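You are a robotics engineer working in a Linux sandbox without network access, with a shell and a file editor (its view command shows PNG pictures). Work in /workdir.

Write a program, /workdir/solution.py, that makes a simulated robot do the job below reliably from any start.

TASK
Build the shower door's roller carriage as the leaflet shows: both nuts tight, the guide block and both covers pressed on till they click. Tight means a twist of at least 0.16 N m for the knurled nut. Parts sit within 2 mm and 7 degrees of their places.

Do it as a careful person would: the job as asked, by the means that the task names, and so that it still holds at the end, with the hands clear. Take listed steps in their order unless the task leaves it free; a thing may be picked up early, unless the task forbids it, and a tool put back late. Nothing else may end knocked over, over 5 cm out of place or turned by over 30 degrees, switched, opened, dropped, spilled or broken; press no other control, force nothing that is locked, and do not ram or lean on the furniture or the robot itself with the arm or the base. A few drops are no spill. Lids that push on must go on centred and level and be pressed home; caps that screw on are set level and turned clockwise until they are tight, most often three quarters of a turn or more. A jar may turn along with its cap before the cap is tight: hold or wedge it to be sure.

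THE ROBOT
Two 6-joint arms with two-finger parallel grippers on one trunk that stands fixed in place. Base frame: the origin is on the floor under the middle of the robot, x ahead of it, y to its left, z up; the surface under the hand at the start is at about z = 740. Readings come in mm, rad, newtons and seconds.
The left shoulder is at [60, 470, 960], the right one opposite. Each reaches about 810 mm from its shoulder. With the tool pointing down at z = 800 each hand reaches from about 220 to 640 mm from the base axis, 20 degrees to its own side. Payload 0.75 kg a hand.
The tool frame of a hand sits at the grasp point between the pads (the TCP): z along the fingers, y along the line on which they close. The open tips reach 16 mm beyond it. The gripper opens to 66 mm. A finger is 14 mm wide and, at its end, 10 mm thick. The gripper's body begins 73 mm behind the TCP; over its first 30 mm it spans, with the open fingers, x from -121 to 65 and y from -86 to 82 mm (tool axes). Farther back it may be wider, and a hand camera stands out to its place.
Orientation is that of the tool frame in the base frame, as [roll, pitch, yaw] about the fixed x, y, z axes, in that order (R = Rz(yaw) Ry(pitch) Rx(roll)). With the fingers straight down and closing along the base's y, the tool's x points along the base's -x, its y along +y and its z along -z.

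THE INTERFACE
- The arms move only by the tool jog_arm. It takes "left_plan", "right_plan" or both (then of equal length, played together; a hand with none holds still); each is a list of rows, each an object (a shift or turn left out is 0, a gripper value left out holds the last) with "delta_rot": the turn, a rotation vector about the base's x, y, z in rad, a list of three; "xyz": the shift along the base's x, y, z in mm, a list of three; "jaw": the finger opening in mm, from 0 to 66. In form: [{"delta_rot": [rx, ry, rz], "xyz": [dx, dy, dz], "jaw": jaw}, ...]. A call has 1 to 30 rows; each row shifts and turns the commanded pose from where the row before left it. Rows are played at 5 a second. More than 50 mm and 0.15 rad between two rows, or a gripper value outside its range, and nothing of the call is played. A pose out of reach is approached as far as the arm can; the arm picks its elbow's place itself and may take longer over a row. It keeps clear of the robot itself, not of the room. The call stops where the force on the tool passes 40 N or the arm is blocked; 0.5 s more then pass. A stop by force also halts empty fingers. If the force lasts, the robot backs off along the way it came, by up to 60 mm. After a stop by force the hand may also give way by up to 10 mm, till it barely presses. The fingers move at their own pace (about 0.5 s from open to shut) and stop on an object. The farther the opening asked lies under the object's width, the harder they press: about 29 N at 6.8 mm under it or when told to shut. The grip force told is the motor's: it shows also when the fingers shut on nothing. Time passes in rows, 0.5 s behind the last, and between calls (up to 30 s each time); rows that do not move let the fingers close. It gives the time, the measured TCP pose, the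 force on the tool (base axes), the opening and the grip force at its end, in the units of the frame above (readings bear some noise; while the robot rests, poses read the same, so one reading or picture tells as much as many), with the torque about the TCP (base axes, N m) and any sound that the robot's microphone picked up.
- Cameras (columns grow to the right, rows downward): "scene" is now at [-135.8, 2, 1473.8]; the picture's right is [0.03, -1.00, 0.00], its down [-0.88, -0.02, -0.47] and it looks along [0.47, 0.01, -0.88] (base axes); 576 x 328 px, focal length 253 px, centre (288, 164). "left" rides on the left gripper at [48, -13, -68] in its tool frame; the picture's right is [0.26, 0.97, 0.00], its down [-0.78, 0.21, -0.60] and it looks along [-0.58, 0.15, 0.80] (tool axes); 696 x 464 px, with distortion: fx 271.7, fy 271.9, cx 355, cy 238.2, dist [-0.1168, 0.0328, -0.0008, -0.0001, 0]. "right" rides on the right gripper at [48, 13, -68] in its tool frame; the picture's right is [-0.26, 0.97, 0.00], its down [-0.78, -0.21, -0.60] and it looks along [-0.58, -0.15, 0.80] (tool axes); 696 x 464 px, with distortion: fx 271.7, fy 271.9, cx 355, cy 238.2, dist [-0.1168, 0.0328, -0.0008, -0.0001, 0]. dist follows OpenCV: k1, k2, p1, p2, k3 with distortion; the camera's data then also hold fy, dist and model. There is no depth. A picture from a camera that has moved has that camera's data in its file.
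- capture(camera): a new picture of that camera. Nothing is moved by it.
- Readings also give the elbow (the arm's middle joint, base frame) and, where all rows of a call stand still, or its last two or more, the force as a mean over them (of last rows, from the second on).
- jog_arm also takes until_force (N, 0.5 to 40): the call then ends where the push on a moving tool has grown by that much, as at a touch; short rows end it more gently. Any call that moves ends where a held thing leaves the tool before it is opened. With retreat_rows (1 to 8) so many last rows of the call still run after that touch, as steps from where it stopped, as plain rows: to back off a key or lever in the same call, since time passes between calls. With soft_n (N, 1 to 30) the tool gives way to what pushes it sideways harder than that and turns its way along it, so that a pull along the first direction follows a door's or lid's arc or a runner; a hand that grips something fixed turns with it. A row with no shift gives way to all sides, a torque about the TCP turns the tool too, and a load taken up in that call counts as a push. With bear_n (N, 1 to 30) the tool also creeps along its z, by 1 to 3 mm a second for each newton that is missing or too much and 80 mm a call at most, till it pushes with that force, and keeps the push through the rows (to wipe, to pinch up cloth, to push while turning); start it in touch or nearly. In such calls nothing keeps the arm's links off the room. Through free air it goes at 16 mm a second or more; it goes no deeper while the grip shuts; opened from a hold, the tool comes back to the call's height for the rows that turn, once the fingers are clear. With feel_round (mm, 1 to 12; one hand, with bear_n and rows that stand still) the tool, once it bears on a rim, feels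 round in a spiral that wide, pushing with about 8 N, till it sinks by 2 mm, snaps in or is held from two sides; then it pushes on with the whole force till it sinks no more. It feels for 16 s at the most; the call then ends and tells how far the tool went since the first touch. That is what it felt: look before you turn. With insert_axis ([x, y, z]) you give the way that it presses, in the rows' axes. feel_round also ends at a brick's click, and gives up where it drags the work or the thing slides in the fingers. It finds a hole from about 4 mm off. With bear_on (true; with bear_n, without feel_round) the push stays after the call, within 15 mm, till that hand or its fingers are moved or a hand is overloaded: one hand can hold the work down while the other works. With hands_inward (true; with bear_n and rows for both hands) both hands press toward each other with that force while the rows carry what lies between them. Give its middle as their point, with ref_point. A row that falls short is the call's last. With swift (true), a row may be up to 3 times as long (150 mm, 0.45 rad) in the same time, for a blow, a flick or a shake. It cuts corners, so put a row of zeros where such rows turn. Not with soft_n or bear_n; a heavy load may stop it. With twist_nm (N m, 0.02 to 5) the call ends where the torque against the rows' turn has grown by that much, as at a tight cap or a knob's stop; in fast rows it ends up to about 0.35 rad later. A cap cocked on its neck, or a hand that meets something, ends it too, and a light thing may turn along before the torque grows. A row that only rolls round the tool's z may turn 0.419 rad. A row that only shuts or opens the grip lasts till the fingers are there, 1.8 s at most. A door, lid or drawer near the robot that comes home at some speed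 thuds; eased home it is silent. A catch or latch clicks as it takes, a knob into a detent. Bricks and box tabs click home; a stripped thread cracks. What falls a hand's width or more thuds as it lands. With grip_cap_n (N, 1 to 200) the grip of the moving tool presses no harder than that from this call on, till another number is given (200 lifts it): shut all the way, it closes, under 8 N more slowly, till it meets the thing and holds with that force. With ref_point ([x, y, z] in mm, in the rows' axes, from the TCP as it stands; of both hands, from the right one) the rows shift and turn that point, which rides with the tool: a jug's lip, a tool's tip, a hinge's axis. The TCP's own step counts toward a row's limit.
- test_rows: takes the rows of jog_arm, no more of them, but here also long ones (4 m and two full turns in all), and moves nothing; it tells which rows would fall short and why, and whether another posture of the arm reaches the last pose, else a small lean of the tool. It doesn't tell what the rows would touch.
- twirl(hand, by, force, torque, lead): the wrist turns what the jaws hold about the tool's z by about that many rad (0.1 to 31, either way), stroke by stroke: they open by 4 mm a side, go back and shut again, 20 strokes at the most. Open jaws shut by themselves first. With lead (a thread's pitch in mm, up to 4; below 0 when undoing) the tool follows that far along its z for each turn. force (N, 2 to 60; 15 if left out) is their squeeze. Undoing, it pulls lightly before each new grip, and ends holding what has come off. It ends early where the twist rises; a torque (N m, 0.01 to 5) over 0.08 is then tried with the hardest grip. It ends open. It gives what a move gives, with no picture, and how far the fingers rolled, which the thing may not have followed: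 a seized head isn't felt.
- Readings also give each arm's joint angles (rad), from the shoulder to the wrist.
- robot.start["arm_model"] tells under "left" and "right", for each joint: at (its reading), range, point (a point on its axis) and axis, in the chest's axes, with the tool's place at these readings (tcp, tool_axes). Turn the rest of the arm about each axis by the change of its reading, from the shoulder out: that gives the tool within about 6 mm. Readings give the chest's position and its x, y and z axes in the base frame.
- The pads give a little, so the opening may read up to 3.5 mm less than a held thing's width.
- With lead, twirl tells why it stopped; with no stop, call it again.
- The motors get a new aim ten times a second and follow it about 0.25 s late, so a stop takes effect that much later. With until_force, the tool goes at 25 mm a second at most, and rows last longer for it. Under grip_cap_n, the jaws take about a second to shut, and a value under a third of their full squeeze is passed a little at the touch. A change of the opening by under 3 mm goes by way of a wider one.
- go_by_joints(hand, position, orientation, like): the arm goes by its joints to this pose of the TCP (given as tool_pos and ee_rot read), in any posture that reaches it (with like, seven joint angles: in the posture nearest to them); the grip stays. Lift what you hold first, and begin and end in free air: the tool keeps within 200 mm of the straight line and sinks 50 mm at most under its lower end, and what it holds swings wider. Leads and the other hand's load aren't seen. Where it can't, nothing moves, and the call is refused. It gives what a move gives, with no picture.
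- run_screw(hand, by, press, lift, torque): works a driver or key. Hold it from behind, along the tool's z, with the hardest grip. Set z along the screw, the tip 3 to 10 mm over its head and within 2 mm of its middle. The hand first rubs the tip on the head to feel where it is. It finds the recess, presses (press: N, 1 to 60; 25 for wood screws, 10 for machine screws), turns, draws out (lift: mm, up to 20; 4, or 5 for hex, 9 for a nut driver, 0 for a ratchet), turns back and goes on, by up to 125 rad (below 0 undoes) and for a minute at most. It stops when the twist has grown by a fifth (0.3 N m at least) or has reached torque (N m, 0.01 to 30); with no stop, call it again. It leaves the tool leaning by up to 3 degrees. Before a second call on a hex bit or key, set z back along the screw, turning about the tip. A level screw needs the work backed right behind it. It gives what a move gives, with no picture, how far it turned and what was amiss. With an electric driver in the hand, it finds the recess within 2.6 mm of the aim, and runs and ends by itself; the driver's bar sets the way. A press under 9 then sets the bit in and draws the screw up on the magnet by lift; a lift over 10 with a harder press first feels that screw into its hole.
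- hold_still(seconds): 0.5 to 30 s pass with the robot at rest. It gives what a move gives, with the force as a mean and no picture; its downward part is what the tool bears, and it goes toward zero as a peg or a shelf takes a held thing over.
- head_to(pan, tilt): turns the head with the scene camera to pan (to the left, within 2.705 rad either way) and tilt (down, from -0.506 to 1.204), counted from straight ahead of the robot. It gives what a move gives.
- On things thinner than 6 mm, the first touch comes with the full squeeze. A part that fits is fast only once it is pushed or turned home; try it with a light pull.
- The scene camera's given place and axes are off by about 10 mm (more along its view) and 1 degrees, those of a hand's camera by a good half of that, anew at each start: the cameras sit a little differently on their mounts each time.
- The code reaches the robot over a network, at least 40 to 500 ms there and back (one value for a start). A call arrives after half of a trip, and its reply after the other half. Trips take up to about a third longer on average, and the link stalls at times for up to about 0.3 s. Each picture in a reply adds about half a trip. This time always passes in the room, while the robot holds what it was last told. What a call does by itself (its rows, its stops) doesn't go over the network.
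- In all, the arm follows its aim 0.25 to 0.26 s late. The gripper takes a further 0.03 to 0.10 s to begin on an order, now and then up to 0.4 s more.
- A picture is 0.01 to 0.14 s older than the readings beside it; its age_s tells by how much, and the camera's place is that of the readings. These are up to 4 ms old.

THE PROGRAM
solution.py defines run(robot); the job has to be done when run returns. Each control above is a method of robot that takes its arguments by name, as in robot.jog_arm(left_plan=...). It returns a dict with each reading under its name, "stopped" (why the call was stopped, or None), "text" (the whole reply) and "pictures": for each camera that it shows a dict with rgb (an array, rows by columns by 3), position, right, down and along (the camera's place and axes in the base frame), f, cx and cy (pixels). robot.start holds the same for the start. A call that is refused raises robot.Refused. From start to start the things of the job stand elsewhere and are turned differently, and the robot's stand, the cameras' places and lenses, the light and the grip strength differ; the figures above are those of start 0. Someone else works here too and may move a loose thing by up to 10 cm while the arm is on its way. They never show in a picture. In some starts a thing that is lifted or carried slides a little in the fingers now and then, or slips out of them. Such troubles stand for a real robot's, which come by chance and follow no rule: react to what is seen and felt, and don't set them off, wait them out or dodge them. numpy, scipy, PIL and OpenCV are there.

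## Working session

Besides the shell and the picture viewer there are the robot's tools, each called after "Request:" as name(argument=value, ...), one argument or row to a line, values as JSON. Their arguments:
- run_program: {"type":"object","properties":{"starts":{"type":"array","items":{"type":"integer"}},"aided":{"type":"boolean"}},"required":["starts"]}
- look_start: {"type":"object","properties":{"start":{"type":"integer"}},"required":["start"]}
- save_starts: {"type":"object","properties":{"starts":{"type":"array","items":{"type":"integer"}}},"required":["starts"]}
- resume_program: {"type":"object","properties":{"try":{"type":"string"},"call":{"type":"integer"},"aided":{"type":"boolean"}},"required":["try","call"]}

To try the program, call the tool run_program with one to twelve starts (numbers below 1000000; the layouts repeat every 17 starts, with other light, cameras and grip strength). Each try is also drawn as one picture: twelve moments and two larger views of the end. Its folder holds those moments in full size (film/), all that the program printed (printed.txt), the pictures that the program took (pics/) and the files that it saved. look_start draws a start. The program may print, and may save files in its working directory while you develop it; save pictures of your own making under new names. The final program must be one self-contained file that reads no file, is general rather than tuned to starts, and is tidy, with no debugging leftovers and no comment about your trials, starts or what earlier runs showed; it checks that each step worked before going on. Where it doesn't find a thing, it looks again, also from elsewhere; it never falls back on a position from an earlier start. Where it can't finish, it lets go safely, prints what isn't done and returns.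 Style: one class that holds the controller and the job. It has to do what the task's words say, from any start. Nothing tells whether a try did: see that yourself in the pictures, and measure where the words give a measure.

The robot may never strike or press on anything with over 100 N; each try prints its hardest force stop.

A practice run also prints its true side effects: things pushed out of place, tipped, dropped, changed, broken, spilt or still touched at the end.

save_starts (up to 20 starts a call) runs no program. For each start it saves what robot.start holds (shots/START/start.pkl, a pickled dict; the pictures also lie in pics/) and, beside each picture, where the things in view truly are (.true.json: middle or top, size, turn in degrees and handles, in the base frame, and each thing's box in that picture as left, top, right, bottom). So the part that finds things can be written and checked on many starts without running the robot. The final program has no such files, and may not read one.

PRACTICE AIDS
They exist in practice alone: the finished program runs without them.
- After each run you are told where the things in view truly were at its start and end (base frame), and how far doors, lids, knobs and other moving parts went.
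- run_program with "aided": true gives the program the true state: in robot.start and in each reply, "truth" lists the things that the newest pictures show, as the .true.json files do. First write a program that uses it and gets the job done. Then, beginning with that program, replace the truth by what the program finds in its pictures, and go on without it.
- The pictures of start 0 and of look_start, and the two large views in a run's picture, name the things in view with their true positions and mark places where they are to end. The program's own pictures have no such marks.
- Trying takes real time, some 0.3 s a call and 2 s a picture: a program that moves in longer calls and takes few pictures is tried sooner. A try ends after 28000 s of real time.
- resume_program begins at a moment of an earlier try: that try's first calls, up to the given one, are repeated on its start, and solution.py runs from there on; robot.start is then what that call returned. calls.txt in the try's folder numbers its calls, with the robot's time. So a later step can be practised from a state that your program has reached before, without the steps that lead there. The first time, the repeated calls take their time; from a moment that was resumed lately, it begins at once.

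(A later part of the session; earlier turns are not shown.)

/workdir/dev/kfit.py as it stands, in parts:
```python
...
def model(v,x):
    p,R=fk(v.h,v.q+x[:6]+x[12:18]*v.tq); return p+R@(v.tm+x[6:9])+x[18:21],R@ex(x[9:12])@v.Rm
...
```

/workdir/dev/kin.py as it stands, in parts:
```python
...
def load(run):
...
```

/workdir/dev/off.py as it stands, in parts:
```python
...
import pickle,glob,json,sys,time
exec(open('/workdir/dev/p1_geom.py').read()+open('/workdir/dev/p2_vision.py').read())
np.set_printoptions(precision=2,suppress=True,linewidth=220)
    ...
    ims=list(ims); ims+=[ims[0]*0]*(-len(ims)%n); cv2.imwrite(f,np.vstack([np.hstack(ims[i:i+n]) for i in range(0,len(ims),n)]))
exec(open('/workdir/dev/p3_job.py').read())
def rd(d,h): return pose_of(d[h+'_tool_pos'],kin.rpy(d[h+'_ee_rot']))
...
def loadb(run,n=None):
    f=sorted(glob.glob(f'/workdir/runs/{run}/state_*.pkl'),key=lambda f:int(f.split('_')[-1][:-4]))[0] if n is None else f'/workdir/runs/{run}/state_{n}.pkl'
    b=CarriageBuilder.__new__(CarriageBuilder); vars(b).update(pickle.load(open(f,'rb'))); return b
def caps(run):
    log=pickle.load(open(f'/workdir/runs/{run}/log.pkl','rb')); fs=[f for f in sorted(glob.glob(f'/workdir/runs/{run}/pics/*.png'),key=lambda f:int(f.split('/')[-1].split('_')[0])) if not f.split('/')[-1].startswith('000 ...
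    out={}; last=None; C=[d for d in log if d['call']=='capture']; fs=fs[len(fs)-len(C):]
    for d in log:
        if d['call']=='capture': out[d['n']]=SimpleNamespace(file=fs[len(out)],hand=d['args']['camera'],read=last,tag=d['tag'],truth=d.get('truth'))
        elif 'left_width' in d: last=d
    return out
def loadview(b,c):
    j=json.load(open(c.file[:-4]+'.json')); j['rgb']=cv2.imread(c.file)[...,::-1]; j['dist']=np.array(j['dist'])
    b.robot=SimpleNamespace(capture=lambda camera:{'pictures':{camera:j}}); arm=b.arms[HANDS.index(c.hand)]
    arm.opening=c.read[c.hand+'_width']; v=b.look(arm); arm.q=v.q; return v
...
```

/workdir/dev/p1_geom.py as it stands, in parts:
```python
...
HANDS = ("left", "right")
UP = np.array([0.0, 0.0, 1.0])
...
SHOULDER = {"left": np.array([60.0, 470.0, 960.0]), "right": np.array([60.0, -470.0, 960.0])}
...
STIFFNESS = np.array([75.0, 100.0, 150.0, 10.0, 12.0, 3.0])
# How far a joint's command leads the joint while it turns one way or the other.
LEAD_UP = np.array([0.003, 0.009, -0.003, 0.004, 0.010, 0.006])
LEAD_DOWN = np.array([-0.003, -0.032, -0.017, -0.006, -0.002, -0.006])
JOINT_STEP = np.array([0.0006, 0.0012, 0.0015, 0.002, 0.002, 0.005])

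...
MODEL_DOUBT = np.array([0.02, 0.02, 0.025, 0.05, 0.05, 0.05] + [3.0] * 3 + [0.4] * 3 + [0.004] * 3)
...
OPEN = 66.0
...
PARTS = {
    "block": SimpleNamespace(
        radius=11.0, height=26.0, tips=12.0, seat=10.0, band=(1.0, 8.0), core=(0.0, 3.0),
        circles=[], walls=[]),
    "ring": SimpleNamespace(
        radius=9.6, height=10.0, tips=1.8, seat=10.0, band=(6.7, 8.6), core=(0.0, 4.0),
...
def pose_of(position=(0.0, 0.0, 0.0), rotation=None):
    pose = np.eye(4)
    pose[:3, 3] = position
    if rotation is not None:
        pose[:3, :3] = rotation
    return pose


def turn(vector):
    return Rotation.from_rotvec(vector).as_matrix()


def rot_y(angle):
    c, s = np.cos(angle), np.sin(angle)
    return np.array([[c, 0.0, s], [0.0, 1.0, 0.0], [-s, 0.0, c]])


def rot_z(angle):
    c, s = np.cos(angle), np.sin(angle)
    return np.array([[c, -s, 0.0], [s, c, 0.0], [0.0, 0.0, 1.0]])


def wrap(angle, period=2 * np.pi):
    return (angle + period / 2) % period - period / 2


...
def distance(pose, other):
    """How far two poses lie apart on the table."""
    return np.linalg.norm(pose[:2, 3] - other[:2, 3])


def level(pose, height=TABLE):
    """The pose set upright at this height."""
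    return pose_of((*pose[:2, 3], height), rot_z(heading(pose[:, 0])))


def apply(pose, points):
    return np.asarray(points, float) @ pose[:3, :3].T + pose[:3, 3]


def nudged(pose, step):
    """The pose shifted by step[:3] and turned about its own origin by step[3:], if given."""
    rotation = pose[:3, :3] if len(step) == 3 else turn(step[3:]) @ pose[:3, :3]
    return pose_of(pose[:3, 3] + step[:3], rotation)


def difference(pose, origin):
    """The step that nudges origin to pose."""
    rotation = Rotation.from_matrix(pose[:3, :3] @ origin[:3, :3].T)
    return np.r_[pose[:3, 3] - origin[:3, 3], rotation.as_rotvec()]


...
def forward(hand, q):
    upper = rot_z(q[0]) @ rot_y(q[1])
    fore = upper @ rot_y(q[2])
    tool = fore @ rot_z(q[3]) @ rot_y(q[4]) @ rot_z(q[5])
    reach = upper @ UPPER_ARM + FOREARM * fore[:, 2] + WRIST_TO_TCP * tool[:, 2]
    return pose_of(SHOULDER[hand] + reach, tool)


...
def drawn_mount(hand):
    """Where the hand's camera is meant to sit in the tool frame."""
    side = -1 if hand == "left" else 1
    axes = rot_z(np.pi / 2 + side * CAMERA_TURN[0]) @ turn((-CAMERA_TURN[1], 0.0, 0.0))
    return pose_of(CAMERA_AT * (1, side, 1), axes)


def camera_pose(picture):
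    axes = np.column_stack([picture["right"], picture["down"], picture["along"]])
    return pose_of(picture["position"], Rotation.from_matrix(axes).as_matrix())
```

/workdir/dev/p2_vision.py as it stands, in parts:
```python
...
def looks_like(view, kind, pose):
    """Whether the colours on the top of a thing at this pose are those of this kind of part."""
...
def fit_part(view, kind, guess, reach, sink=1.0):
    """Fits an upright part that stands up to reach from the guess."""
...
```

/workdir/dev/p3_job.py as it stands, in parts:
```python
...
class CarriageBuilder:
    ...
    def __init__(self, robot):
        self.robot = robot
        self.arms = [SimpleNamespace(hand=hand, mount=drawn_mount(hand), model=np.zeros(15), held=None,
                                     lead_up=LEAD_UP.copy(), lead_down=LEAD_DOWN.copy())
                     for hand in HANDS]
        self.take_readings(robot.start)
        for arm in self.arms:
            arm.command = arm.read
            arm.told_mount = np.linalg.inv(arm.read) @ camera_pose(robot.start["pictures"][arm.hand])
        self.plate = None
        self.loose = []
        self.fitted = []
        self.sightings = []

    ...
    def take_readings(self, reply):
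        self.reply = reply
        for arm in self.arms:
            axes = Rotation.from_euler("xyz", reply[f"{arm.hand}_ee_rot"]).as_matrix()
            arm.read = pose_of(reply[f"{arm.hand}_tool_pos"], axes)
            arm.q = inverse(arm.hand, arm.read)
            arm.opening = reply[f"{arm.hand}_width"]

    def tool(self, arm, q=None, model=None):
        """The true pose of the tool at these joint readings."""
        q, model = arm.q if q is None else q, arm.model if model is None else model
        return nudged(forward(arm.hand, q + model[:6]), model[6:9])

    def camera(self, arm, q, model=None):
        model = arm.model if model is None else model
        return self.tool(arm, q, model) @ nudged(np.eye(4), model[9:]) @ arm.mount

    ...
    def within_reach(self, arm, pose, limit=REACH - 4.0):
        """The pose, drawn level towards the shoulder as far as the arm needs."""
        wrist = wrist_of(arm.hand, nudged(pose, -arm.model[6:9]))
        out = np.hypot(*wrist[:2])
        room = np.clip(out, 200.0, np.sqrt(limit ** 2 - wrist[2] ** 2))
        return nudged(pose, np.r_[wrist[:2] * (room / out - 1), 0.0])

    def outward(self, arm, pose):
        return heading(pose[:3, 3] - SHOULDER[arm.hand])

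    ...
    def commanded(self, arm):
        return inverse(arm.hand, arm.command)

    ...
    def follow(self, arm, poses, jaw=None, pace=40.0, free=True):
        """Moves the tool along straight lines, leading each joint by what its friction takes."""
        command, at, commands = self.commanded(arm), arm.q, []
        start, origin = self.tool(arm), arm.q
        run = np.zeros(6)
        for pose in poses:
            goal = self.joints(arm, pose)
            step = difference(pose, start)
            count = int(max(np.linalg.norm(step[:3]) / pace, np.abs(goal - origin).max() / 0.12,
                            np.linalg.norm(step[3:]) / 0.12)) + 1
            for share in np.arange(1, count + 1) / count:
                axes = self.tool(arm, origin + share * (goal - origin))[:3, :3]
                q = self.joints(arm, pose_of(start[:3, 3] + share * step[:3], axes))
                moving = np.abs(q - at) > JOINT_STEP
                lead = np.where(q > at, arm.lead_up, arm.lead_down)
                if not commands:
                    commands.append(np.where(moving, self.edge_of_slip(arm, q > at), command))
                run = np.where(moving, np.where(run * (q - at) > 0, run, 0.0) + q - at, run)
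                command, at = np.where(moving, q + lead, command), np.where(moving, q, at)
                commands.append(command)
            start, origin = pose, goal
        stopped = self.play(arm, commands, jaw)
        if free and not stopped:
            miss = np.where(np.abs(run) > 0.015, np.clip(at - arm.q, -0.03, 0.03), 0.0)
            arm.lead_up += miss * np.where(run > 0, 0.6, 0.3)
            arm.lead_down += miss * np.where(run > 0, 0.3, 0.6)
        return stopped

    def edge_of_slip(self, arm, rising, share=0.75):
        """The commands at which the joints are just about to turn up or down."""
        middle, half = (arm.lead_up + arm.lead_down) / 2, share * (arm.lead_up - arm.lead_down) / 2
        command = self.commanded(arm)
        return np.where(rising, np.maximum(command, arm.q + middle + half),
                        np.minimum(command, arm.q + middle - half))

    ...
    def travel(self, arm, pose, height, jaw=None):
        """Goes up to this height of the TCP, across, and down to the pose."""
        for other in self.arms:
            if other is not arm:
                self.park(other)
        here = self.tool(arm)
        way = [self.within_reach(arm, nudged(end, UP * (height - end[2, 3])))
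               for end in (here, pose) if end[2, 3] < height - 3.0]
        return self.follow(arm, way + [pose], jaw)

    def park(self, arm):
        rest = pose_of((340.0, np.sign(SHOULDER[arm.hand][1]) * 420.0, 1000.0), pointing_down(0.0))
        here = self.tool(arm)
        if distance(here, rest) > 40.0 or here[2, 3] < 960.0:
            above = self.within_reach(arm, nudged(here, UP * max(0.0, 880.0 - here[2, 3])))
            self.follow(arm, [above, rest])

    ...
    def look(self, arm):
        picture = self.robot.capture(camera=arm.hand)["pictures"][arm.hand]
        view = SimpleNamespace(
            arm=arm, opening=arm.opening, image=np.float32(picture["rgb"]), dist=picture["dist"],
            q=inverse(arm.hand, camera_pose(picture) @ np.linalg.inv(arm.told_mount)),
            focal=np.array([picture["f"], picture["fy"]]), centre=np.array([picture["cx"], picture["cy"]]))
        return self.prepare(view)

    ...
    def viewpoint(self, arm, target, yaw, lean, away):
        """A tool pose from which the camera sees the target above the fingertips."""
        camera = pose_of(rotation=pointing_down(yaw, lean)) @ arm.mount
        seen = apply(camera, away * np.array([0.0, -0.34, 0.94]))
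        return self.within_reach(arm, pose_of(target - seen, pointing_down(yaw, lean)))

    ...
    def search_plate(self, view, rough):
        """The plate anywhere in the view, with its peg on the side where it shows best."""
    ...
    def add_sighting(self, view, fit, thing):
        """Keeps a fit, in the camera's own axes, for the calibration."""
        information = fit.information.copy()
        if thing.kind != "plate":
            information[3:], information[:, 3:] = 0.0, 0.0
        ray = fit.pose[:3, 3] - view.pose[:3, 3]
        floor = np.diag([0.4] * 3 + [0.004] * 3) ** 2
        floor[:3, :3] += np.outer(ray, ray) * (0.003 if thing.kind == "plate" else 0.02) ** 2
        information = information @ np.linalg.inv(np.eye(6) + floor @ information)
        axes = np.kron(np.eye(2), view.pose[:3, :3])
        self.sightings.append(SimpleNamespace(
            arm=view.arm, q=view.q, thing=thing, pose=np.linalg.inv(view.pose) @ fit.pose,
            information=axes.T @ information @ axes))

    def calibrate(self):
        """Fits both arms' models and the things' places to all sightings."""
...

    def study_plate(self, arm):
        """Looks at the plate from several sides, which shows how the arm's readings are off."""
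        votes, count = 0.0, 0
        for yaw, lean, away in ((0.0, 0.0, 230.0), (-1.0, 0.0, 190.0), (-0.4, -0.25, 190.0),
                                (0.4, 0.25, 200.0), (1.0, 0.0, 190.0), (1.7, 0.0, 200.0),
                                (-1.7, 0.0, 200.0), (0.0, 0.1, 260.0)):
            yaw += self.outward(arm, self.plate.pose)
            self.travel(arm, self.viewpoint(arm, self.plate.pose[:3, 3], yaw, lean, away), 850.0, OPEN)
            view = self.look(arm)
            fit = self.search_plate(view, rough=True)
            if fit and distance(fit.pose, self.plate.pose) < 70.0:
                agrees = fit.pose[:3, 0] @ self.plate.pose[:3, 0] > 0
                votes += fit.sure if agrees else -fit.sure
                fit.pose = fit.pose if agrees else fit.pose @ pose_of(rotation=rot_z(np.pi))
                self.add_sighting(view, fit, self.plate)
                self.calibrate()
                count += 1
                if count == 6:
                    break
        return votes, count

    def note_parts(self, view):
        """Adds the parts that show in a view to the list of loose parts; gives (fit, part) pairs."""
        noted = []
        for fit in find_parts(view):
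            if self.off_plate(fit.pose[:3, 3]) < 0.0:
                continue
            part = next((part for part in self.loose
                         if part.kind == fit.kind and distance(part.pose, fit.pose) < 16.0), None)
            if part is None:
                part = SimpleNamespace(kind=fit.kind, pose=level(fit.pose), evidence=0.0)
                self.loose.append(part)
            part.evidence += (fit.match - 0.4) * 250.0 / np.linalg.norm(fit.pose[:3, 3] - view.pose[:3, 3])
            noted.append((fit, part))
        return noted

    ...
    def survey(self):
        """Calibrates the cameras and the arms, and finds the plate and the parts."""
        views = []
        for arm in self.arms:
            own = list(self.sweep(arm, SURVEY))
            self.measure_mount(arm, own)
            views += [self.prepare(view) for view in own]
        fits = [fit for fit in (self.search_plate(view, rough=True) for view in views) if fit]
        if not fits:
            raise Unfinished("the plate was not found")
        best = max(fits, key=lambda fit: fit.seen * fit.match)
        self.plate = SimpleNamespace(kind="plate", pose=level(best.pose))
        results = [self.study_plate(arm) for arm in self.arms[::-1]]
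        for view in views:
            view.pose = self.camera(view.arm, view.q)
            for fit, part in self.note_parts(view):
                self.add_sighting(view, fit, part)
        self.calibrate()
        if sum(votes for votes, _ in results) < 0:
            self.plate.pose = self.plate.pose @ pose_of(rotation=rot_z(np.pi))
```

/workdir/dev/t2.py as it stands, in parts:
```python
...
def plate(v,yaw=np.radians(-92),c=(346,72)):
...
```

View /tmp/a.png

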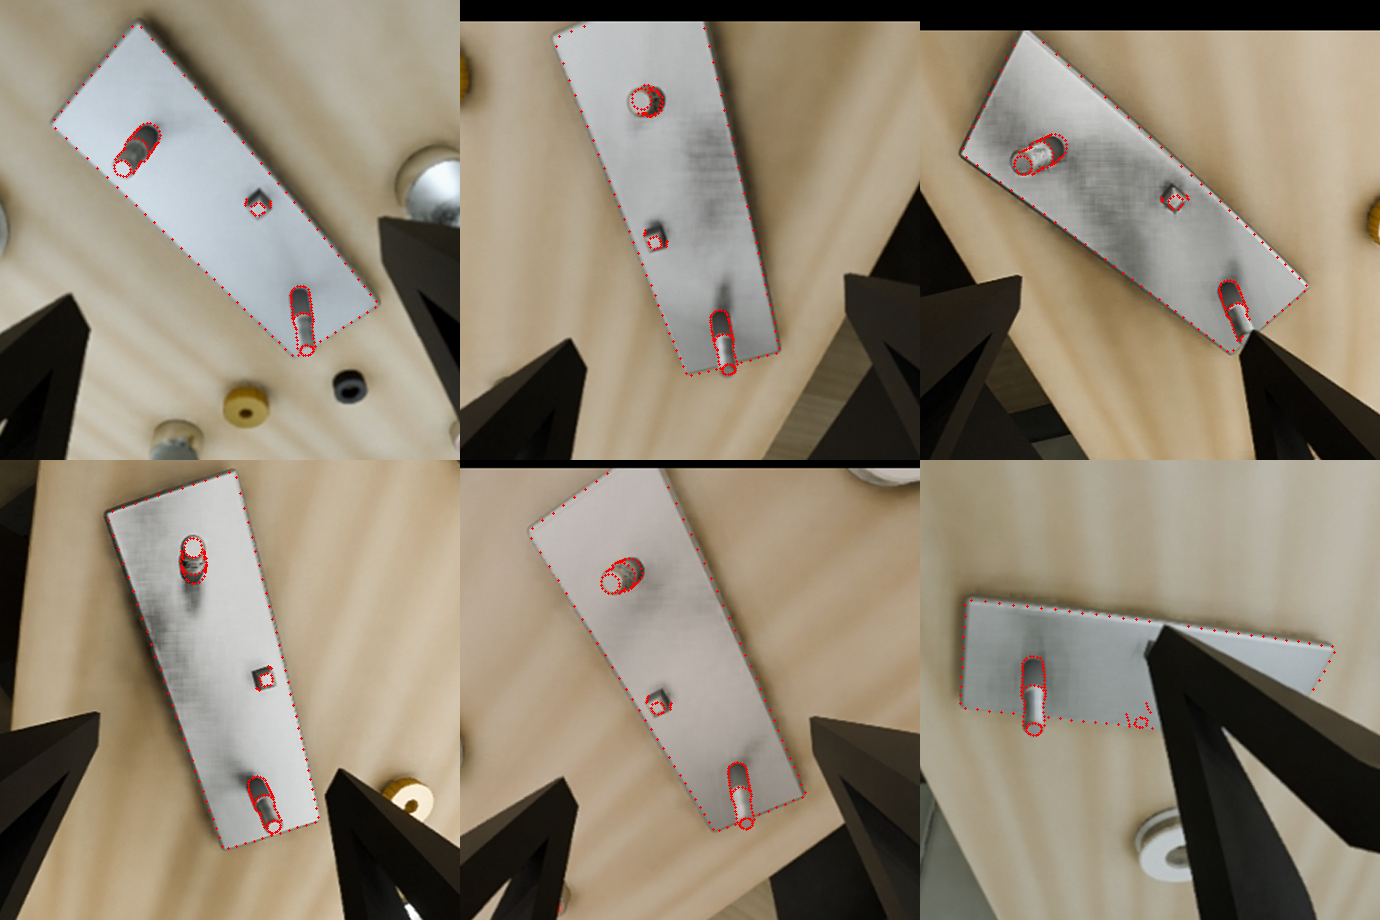

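```bash
cd /workdir/dev; export OMP_NUM_THREADS=1 OPENBLAS_NUM_THREADS=1
python3 - <<'E'
s=open('p1_geom.py').read()
a=s.index("# How far a joint's command leads"); b=s.index('JOINT_STEP')
s=s[:a]+'''# How far a joint's command leads the joint against friction, and on average against weight.
FRICTION = np.array([0.003, 0.022, 0.007, 0.0033, 0.007, 0.0043])
SAG = np.array([-0.001, -0.022, -0.005, 0.0, 0.001, -0.001])
'''+s[b:]
open('p1_geom.py','w').write(s)
s=open('p3_job.py').read()
s=s.replace('''        self.arms = [SimpleNamespace(hand=hand, mount=drawn_mount(hand), model=np.zeros(15), held=None,
                                     lead_up=LEAD_UP.copy(), lead_down=LEAD_DOWN.copy())
                     for hand in HANDS]''','''        self.arms = [SimpleNamespace(hand=hand, mount=drawn_mount(hand), model=np.zeros(15),
                                     sag=SAG.copy(), adrift=True, held=None) for hand in HANDS]''')
s=s.replace('''                arm.command = arm.read
                return True
        return False
''','''                arm.command, arm.adrift = arm.read, True
                return True
        return False

    def anchor(self, arm):
        """Sets the command to where the arm is, if it is not known exactly. Needs free air."""
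        if arm.adrift:
            pose, angles = arm.read, self.reply[f"{arm.hand}_joint angles"]
            try:
                self.take_readings(self.robot.go_by_joints(
                    hand=arm.hand, position=list(pose[:3, 3]), like=angles,
                    orientation=list(Rotation.from_matrix(pose[:3, :3]).as_euler("xyz"))))
            except self.robot.Refused:
                return
            arm.command, arm.adrift = pose, False
''')
s=s.replace("lead = np.where(q > at, arm.lead_up, arm.lead_down)","lead = arm.sag + np.sign(q - at) * FRICTION")
s=s.replace('''            miss = np.where(np.abs(run) > 0.015, np.clip(at - arm.q, -0.03, 0.03), 0.0)
            arm.lead_up += miss * np.where(run > 0, 0.6, 0.3)
            arm.lead_down += miss * np.where(run > 0, 0.3, 0.6)
''','''            arm.sag += 0.5 * np.where(np.abs(run) > 0.015, np.clip(at - arm.q, -0.03, 0.03), 0.0)
''')
s=s.replace('''        middle, half = (arm.lead_up + arm.lead_down) / 2, share * (arm.lead_up - arm.lead_down) / 2
        command = self.commanded(arm)
        return np.where(rising, np.maximum(command, arm.q + middle + half),
                        np.minimum(command, arm.q + middle - half))''','''        command, rest = self.commanded(arm), arm.q + arm.sag
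        return np.where(rising, np.maximum(command, rest + share * FRICTION),
                        np.minimum(command, rest - share * FRICTION))''')
s=s.replace('''        here = self.tool(arm)
        way = [self.within''','''        here = self.tool(arm)
        if here[2, 3] > 830.0:
            self.anchor(arm)
        way = [self.within''')
s=s.replace('''            above = self.within_reach(arm, nudged(here, UP * max(0.0, 880.0 - here[2, 3])))
''','''            if here[2, 3] > 830.0:
                self.anchor(arm)
            above = self.within_reach(arm, nudged(here, UP * max(0.0, 880.0 - here[2, 3])))
''')
s=s.replace("floor = np.diag([0.4] * 3 + [0.004] * 3) ** 2","floor = np.diag([0.7, 0.7, 0.7, 0.018, 0.018, 0.004] if thing.kind == \"plate\" else [0.3] * 6) ** 2")
a=s.index('    def study_plate'); b=s.index('    def note_parts')
s=s[:a]+'''    def study_plate(self, arm):
        """Looks at the plate from several sides, which shows how the arm's readings are off."""
        views, count = [], 0
        for yaw, lean, away in ((-1.7, 0.0, 220.0), (-0.9, 0.0, 190.0), (-0.3, -0.25, 200.0),
                                (0.3, 0.25, 200.0), (0.9, 0.0, 190.0), (1.7, 0.0, 220.0),
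                                (0.5, 0.0, 260.0), (-0.5, 0.1, 260.0)):
            yaw += self.outward(arm, self.plate.pose)
            self.travel(arm, self.viewpoint(arm, self.plate.pose[:3, 3], yaw, lean, away), 850.0, OPEN)
            views.append(self.look(arm))
            fit = self.search_plate(views[-1], rough=True)
            if fit and distance(fit.pose, self.plate.pose) < 70.0:
                self.plate.votes += fit.sure * np.sign(fit.pose[:3, 0] @ self.plate.pose[:3, 0])
                self.add_sighting(views[-1], fit, self.plate)
                self.calibrate()
                count += 1
            if count >= 5 and len(views) >= 6:
                break
        return views

'''+s[b:]
s=s.replace("distance(part.pose, fit.pose) < 16.0","distance(part.pose, fit.pose) < 25.0")
a=s.index('        self.plate = SimpleNamespace(kind="plate"')
s=s[:a]+'''        self.plate = SimpleNamespace(kind="plate", pose=level(best.pose), votes=0.0)
        near_views = [view for arm in self.arms[::-1] for view in self.study_plate(arm)]
        if self.plate.votes < 0:
            self.plate.pose = self.plate.pose @ pose_of(rotation=rot_z(np.pi))
        self.map_parts(views, near_views)

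    def map_parts(self, views, near_views):
        """Finds the parts in the views, and calibrates on them too."""
        for view in views:
            view.pose = self.camera(view.arm, view.q)
            for fit, part in self.note_parts(view):
                self.add_sighting(view, fit, part)
        self.calibrate()
        for reach in (8.0, 3.2):
            self.sightings = [seen for seen in self.sightings if seen.thing is self.plate]
            for view in views + near_views:
                view.pose = self.camera(view.arm, view.q)
                for part in self.loose:
                    if part.evidence > 0.35 and distance(part.pose, view.pose) < 260.0:
                        fit = fit_part(view, part.kind, part.pose, reach, sink=3.0)
                        if fit.seen > 0.7 and fit.match > 0.55 and looks_like(view, part.kind, fit.pose):
                            self.add_sighting(view, fit, part)
            self.calibrate()
'''
open('p3_job.py','w').write(s)
E
cat > t11.py <<'E'
from off import *
import importlib
for run,s0 in(('007_start0',0),('007_start1',1),('007_start5',5),('007_start12',12)):
    b=loadb(run); V=[loadview(b,c) for c in caps(run).values()]; b.sightings=[]; b.loose=[]
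    for a in b.arms: a.model=np.zeros(15)
    t=time.time()
    for v in V[12:]:
        v.pose=b.camera(v.arm,v.q); f=b.search_plate(v,True)
        if f: b.add_sighting(v,f,b.plate); b.calibrate()
    m0=[a.model.copy() for a in b.arms]
    b.map_parts(V[:12],V[12:]); print(run,'%.0fs'%(time.time()-t),len(b.sightings),'miss',np.percentile([s.miss for s in b.sightings if s.thing.kind!='plate'],[50,90,100]),np.array([s.miss for s in b.sightings if s.thing.kind=='plate']))
    for a,m in zip(b.arms,m0): print('  ',np.degrees(m[:6]),np.degrees(a.model[:6]),a.model[6:12],np.degrees(a.model[12:]))
    T=[t for t in json.load(open(f'../shots/{s0}/pics/000_scene.true.json'))['things']]; A=[];B=[]
    for p in b.loose+[b.plate]:
        c=[np.array(t['centre'][:2]) for t in T if p.kind in t['name'].split() and np.linalg.norm(t['centre'][:2]-p.pose[:2,3])<25]
        if c: A.append(p.pose[:2,3]);B.append(c[0])
    A,B=np.array(A),np.array(B); A-=A.mean(0);B-=B.mean(0); th=np.arctan2((A[:,0]*B[:,1]-A[:,1]*B[:,0]).sum(),(A*B).sum()); print('   map err',np.linalg.norm(A@rot_z(th)[:2,:2].T-B,axis=1),'scale %.4f'%(np.linalg.norm(A)/np.linalg.norm(B)))
    del b.robot; pickle.dump(vars(b),open(f'../runs/{run}/state_99.pkl','wb'))
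E
python3 t11.py
```

```text
007_start0 45s 75 miss [2.98 5.87 9.05] [2.35 1.61 2.57 2.44 2.65 2.77 2.65 2.64 5.18 2.74 3.87 3.53]
   [-1.21  0.3  -0.15  1.67 -2.36 -1.72] [-0.92  0.39  0.56  2.73 -1.43 -1.84] [-1.02 -4.85  4.06  0.19 -0.53 -0.6 ] [ 0.14 -0.25 -0.01]
   [-1.07 -0.03  0.03  0.07  3.24 -0.42] [-0.95  0.26 -0.16 -0.63  2.79 -0.28] [ 1.02  4.85  1.15  0.2  -0.05 -0.73] [-0.11 -0.4  -0.  ]
   map err [0.98 1.4  0.99 1.74 0.31 0.76 0.5  0.95 0.7  0.6  0.69 0.66] scale 0.9993
007_start1 49s 84 miss [0.81 1.7  4.18] [6.2  1.34 5.56 1.12 1.41 1.4  1.08 1.12 1.77 1.26 1.33 0.69]
   [-0.56  0.34 -0.88  0.37 -1.15  3.38] [-0.42  0.42 -0.66  0.02 -1.31  4.34] [ 0.32 -0.67  0.05 -0.18 -0.66  0.44] [ 0.22 -0.13  0.03]
   [ 0.47  0.01  0.15 -3.28 -0.82  1.5 ] [ 0.63  0.16  0.02 -3.39 -0.88  2.31] [-0.32  0.67 -0.26  0.05 -0.47 -0.28] [-0.11 -0.    0.01]
   map err [0.23 0.05 0.11 0.03 0.15 0.33 0.18 0.47 0.36 0.79 0.35 0.77] scale 0.9999
007_start5 51s 80 miss [0.92 1.94 3.46] [3.18 1.28 2.97 1.09 1.53 0.97 3.03 1.2  1.24 1.44 0.82 0.97]
   [-1.14  0.2  -0.33  3.92 -1.97  1.4 ] [-1.36  0.22 -0.06  3.97 -2.2   1.13] [-0.37 -1.6   0.68  0.36  0.14  0.03] [0.32 0.04 0.01]
   [ 0.52  0.32 -0.16 -1.81 -2.14  0.56] [ 0.34  0.13  0.03 -1.46 -1.37  0.62] [ 0.37  1.6   0.21  0.22  0.36 -0.27] [-0.04  0.05  0.  ]
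   map err [0.68 0.21 0.72 0.4  0.41 0.58 0.54 0.47 0.49 0.25 0.63 0.41] scale 1.0002
007_start12 45s 80 miss [0.96 2.3  3.73] [0.59 0.96 1.12 1.95 3.32 2.31 2.33 2.7  1.87 1.17 1.25 0.88]
   [-0.24  0.03 -0.34  0.42 -1.49  0.62] [-0.38 -0.02 -0.16  1.18 -1.77  2.43] [-0.79  0.03 -0.59 -0.48  0.2   0.14] [ 0.26 -0.03  0.02]
   [-0.97  0.12  0.    2.74 -0.94  2.82] [-0.98  0.31  0.49  2.57 -1.98  4.87] [ 0.79 -0.03  6.26 -0.25  0.41  0.13] [-0.26  0.09  0.03]
   map err [0.71 0.36 0.46 0.47 0.25 0.3  0.69 0.74 0.38 1.06 0.75 0.25] scale 1.0014
```

```bash
cd /workdir/dev; export OMP_NUM_THREADS=1 OPENBLAS_NUM_THREADS=1
cat > t12.py <<'E'
from off import *
def torq(h,q):
    R=forward(h,q)[:3,:3]; A=rot_z(q[0]);B=A@rot_y(q[1]);C=B@rot_y(q[2]); e=B@[60,0,300]; w=e+C@[0,0,300]; g=w+R@[8,0,80]
    mom=lambda ax,o,ms:sum(m*np.cross(c-o,[0,0,-1])@ax for m,c in ms)/1000
    return np.array([0,mom(A[:,1],0,[(.8,e/2),(.9,(e+w)/2),(1,g)]),mom(A[:,1],e,[(.9,(e+w)/2),(1,g)]),mom(C[:,2],w,[(1,g)]),mom((C@rot_z(q[3]))[:,1],w,[(1,g)]),0])
for run in sys.argv[1:]:
  b=loadb(run,99); S=b.sightings; things=list({id(s.thing):s.thing for s in S}.values())
  views={}
  for s in S: views.setdefault((s.arm.hand,tuple(s.q)),[]).append(s); w,U=np.linalg.eigh((s.information+s.information.T)/2); s.L=(U*np.sqrt(np.maximum(w,0))).T; s.i=[id(t) for t in things].index(id(s.thing))
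  TQ={k:torq(k[0],np.array(k[1])) for k in views}
  for name,ex in(('base',[0]*18),('flex',[0,.05,.05,.3,.3,0]+[0]*12),('gain',[0]*6+[.02]*6+[0]*6),('tilt',[0]*12+[.01,.01,0,0,0,0]),('mount',[0]*15+[4]*3),('flex+gain',[0,.05,.05,.3,.3,0]+[.02]*6+[0]*6)):
    sd=np.r_[MODEL_DOUBT,ex]; sd=np.r_[sd,sd,np.tile((30,30,.1),len(things))]; act=sd>0
    def res(y,det=False):
        x=np.zeros(len(sd)); x[act]=y*sd[act]; r=[]
        for k,ss in views.items():
            m=x[33*HANDS.index(k[0]):][:33]; q=np.array(k[1]); arm=ss[0].arm
            c=b.camera(arm,q+m[15:21]*TQ[k]+m[21:27]*(q-[0,.5,1,0,1.5,0]),m[:15]+np.r_[np.zeros(9),m[30:33],0,0,0]); Rt=turn(m[27:30]); c=pose_of(SHOULDER[k[0]]+Rt@(c[:3,3]-SHOULDER[k[0]]),Rt@c[:3,:3]); B=np.kron(np.eye(2),c[:3,:3].T); D=[]
            for s in ss:
                t=x[66+3*s.i:][:3]; p=c@s.pose
                if s.thing.kind=='plate': d=difference(nudged(s.thing.pose,(t[0],t[1],0,0,0,t[2])),p); d[5]=wrap(d[5],np.pi)
                else: d=np.r_[s.thing.pose[:3,3]+[t[0],t[1],0]-p[:3,3],0,0,0]; D.append(d[:3])
                r.append(s.L@B@d)
            if det and D: print('     ',k[0][0],q,len(D),np.mean(D,0),np.std(D,0))
        return np.r_[np.ravel(r),y]
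    x0=np.r_[b.arms[0].model,np.zeros(18),b.arms[1].model,np.zeros(18+3*len(things))]
    o=least_squares(res,x0[act]/sd[act],loss='soft_l1',f_scale=2,max_nfev=8); x=np.zeros(len(sd)); x[act]=o.x*sd[act]
    e=np.array(ex)>0; print(run,name,'%.0f'%o.cost,x[15:33][e]*1e3,x[48:66][e]*1e3)
    if name=='base' and run[-2:]=='t0': res(o.x,True)
E
python3 t12.py 007_start0 > /tmp/o1 & python3 t12.py 007_start12 007_start1 > /tmp/o2; wait; cat /tmp/o1 /tmp/o2
```

```text
007_start0 base 329 [] []
      r [ 0.89  0.46  1.51  0.01  1.15 -0.  ] 5 [-0.91 -0.76 -1.12] [0.8  0.47 1.18]
      r [0.82 0.72 1.24 0.09 1.35 0.32] 4 [ 0.68 -0.96 -0.85] [0.72 0.79 0.78]
      r [ 0.79  0.3   1.94  0.2   0.64 -0.62] 3 [ 1.14 -0.78 -2.05] [1.64 0.11 1.45]
      r [ 0.87  0.5   1.61  0.02  0.99 -1.01] 3 [ 1.09 -0.02 -0.07] [1.03 1.2  1.56]
      r [ 0.87  0.49  1.57  0.    1.04 -1.7 ] 2 [-0.68  1.03  0.11] [0.07 0.03 0.21]
      r [ 0.9   0.48  1.6  -0.03  1.01  1.73] 2 [ 0.34 -0.29 -1.96] [0.34 1.5  0.87]
      l [-1.12  0.98  0.58 -0.01  1.61 -0.01] 4 [-0.65  0.45  0.43] [0.67 0.43 0.71]
      l [-1.08  1.06  0.53 -0.04  1.63  1.03] 1 [ 0.27  0.12 -0.62] [0. 0. 0.]
      l [-1.11  1.06  0.57  0.05  1.81  0.41] 2 [-0.44 -0.96 -0.65] [0.14 0.99 0.06]
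      l [-1.14  0.98  0.7   0.08  1.25 -0.44] 3 [ 0.8   1.16 -0.69] [1.59 0.75 0.75]
      l [-1.11  0.98  0.67 -0.02  1.5  -0.99] 3 [-0.2  -0.67 -0.17] [0.95 0.67 0.77]
      l [-1.11  0.98  0.63 -0.01  1.56 -1.69] 3 [-0.13 -0.03 -0.59] [0.71 0.46 1.02]
      l [-0.42  0.11  1.86 -0.01  1.16 -0.41] 2 [-0.61 -0.73 -0.03] [0.48 0.82 0.36]
      l [-0.83  0.56  1.21 -0.    1.4  -0.83] 2 [-0.2  -0.42  2.43] [1.61 0.45 1.94]
      l [-1.05  0.29  1.61 -0.    1.23 -1.06] 3 [0.89 0.72 0.2 ] [0.9  0.44 0.43]
      r [ 0.62 -0.23  2.26 -0.01  1.11  0.62] 2 [ 0.84 -1.52  0.6 ] [0.43 0.54 0.52]
      r [ 0.42  0.12  1.88 -0.    1.15  0.41] 3 [-0.08  1.12  0.71] [0.44 0.96 2.18]
      r [ 0.36  0.32  1.62 -0.11  0.97  0.4 ] 1 [-1.35  0.44  2.21] [0. 0. 0.]
      r [ 0.74  0.71  0.96 -0.18  1.3   0.77] 4 [ 0.14 -1.39 -1.84] [0.82 0.84 1.79]
      r [ 0.83  0.56  1.21 -0.    1.39  0.83] 7 [ 0.97 -0.57  0.45] [1.43 1.28 1.49]
      r [ 1.06  0.29  1.61 -0.    1.24  1.07] 1 [-0.32 -0.73  0.17] [0. 0. 0.]
      r [ 0.88  0.49  1.63 -0.01  0.97  1.01] 3 [ 0.34  0.31 -0.11] [0.48 0.09 0.24]
007_start0 flex 286 [  28.94 -170.95   59.88  358.28] [ -6.3   -0.71 264.09  93.04]
007_start0 gain 268 [  3.23  31.83  16.55   4.9  -10.6   -3.19] [-14.99 -12.4    2.03  -3.55  -1.57  -0.97]
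007_start0 tilt 323 [-9.29  3.44] [7.45 0.5 ]
007_start0 mount 305 [ -110.5   -640.63 -4265.25] [  535.98  -419.09 -4055.32]
007_start0 flex+gain 214 [-11.04 -23.41 248.41 477.22   1.78  40.93  23.14  25.67  17.19  -3.61] [   6.77    7.57 1173.92  251.3   -14.38  -12.77    7.07   72.27    8.41    2.07]
007_start12 base 87 [] []
007_start12 flex 77 [ -2.46  25.74 -10.98 -40.77] [  0.23 -32.29 117.64 -49.8 ]
007_start12 gain 78 [ 3.16 -0.25 -1.13  4.62  1.75 -0.66] [ -2.16   1.     4.23 -12.19   1.94   0.01]
007_start12 tilt 83 [5.02 5.51] [-0.56 -1.91]
007_start12 mount 84 [-646.41  208.09  781.41] [-434.5   638.68 1206.68]
007_start12 flex+gain 69 [ -0.35  10.22 217.74   2.52   3.06  -0.73  -0.66  22.26   2.25  -0.11] [   4.89  -39.67  -61.13 -166.57   -0.99   -3.41   -0.46  -19.     -5.97   -0.13]
007_start1 base 77 [] []
007_start1 flex 71 [  0.01 -14.76  -9.68 -71.77] [-0.03 -5.88 42.86 47.77]
007_start1 gain 67 [ 0.18  5.32  5.27  7.17  3.71 -0.08] [ 3.51  4.91  3.88 -4.37 -2.61  0.23]
007_start1 tilt 73 [ 4.23 -3.13] [-5.56  0.18]
007_start1 mount 71 [-221.77 -875.94 1694.85] [   2.7  -689.01 -982.9 ]
007_start1 flex+gain 64 [-10.96  -6.64 114.55 -12.11   0.22   7.92   2.01  16.39   1.76   0.08] [  0.21  13.43 -17.54 -21.7    3.26   4.91   4.39  -5.1   -2.99   0.25]
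```

```bash
cd /workdir/dev; export OMP_NUM_THREADS=1 OPENBLAS_NUM_THREADS=1
python3 - <<'E'
from off import *
np.set_printoptions(precision=1)
for run in('007_start0','007_start1','007_start5','007_start12'):
    b=loadb(run,99); D=[]
    for n,c in caps(run).items():
        j=json.load(open(c.file[:-4]+'.json')); arm=b.arms[HANDS.index(c.hand)]
        D.append(np.r_[abs(difference(camera_pose(j)@np.linalg.inv(arm.told_mount),rd(c.read,c.hand)))*[1,1,1,1e3,1e3,1e3],j['age_s']*100])
    print(run,np.median(D,0),np.max(D,0),j['f'],j['cx'],j['dist'],open(f'../runs/{run}/calls.txt').read().split('\n')[1:5])
E
cat > t13.py <<'E'
from off import *
for run in sys.argv[1:]:
  b=loadb(run,99); S=[s for s in b.sightings if s.thing.kind!='plate']; things=list({id(s.thing):s.thing for s in S}.values()); views={}
  for s in S: views.setdefault((s.arm.hand,tuple(s.q)),[]).append(s); s.i=[id(t) for t in things].index(id(s.thing))
  K=list(views); C=[b.camera(views[k][0].arm,np.array(k[1])) for k in K]
  for name,ls,vs in(('fixed',1e-6,1e-6),('lens',1,1e-6),('views',1e-6,1),('both',1,1)):
    sd=np.r_[np.tile([.03,.03,.03,.03],2)*ls,np.tile([5,5],len(things)),np.tile([2,2,2,.01,.01,.01],len(K))*vs,MODEL_DOUBT,MODEL_DOUBT]
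    def res(y):
        x=y*sd; r=[]
        for i,k in enumerate(K):
            h=HANDS.index(k[0]); L=x[4*h:][:4]; c=nudged(b.camera(b.arms[h],np.array(k[1]),x[-30:][15*h:][:15]),x[8+2*len(things)+6*i:][:6])
            for s in views[k]:
                H=PARTS[s.thing.kind].height; P=s.thing.pose[:3,3]+np.r_[x[8+2*s.i:][:2],H]; p=(P-c[:3,3])@c[:3,:3]; m=apply(s.pose,[0,0,H]); u=m[:2]/m[2]
                r.append((p[:2]/p[2]*(1+L[0]+L[3]*(u@u))+L[1:3]-u)*272/.4)
        return np.r_[np.ravel(r),y]
    y=np.zeros(len(sd)); y[-30:]=np.r_[b.arms[0].model,b.arms[1].model]/sd[-30:]
    o=least_squares(res,y,loss='soft_l1',f_scale=2,max_nfev=5); print(run,name,'%.0f'%o.cost,'rms px %.2f'%(.4*np.std(o.fun[:2*len(S)])),o.x[:8]*sd[:8]*100)
E
python3 t13.py 007_start0 > /tmp/o1 & python3 t13.py 007_start12 > /tmp/o2; wait; cat /tmp/o1 /tmp/o2
```

```text
007_start0 [ 0.6  0.3  0.2  0.6  1.1  0.6 13. ] [ 1.3  1.6  0.9  2.7  3.2  1.9 14. ] 271.7 355.0 [-0.1168, 0.0328, -0.0008, -0.0001, 0] ['2 5.0 s jog_arm', '3 5.0 s capture', '4 6.7 s jog_arm', '5 6.8 s capture']
007_start1 [0.8 0.5 0.2 0.7 0.8 0.6 4.1] [2.  1.8 0.7 4.8 4.2 5.1 5.5] 271.7 355.0 [-0.1168, 0.0328, -0.0008, -0.0001, 0] ['2 5.0 s jog_arm', '3 5.2 s capture', '4 7.3 s jog_arm', '5 7.6 s capture']
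007_start5 [0.7 0.4 0.3 1.3 1.5 1.  2.6] [2.1 2.1 1.  2.8 3.4 4.4 4.8] 271.7 355.0 [-0.1168, 0.0328, -0.0008, -0.0001, 0] ['2 5.1 s jog_arm', '3 5.2 s capture', '4 7.0 s jog_arm', '5 7.1 s capture']
007_start12 [0.8 0.4 0.3 1.1 1.6 1.6 7.8] [1.7 1.8 1.6 4.3 5.2 5.7 9.5] 271.7 355.0 [-0.1168, 0.0328, -0.0008, -0.0001, 0] ['2 5.1 s jog_arm', '3 5.2 s capture', '4 7.1 s jog_arm', '5 7.2 s capture']
007_start0 fixed 264 rms px 0.99 [-0.  0. -0. -0. -0. -0. -0. -0.]
007_start0 lens 237 rms px 0.96 [-0.52 -0.07 -0.77 -0.59 -0.22 -0.08 -0.55 -0.4 ]
007_start0 views 68 rms px 0.50 [ 0.  0. -0. -0.  0.  0. -0.  0.]
007_start0 both 101 rms px 0.55 [-0.17 -0.01 -0.42 -0.33 -0.36  0.1  -0.39 -0.04]
007_start12 fixed 61 rms px 0.40 [ 0. -0.  0.  0.  0. -0. -0.  0.]
007_start12 lens 60 rms px 0.39 [-0.06 -0.14 -0.04  0.06  0.07 -0.11 -0.2   0.09]
007_start12 views 20 rms px 0.18 [-0. -0.  0.  0. -0. -0. -0.  0.]
007_start12 both 18 rms px 0.16 [-0.2  -0.1  -0.03  0.07 -0.08 -0.11 -0.14  0.03]
```

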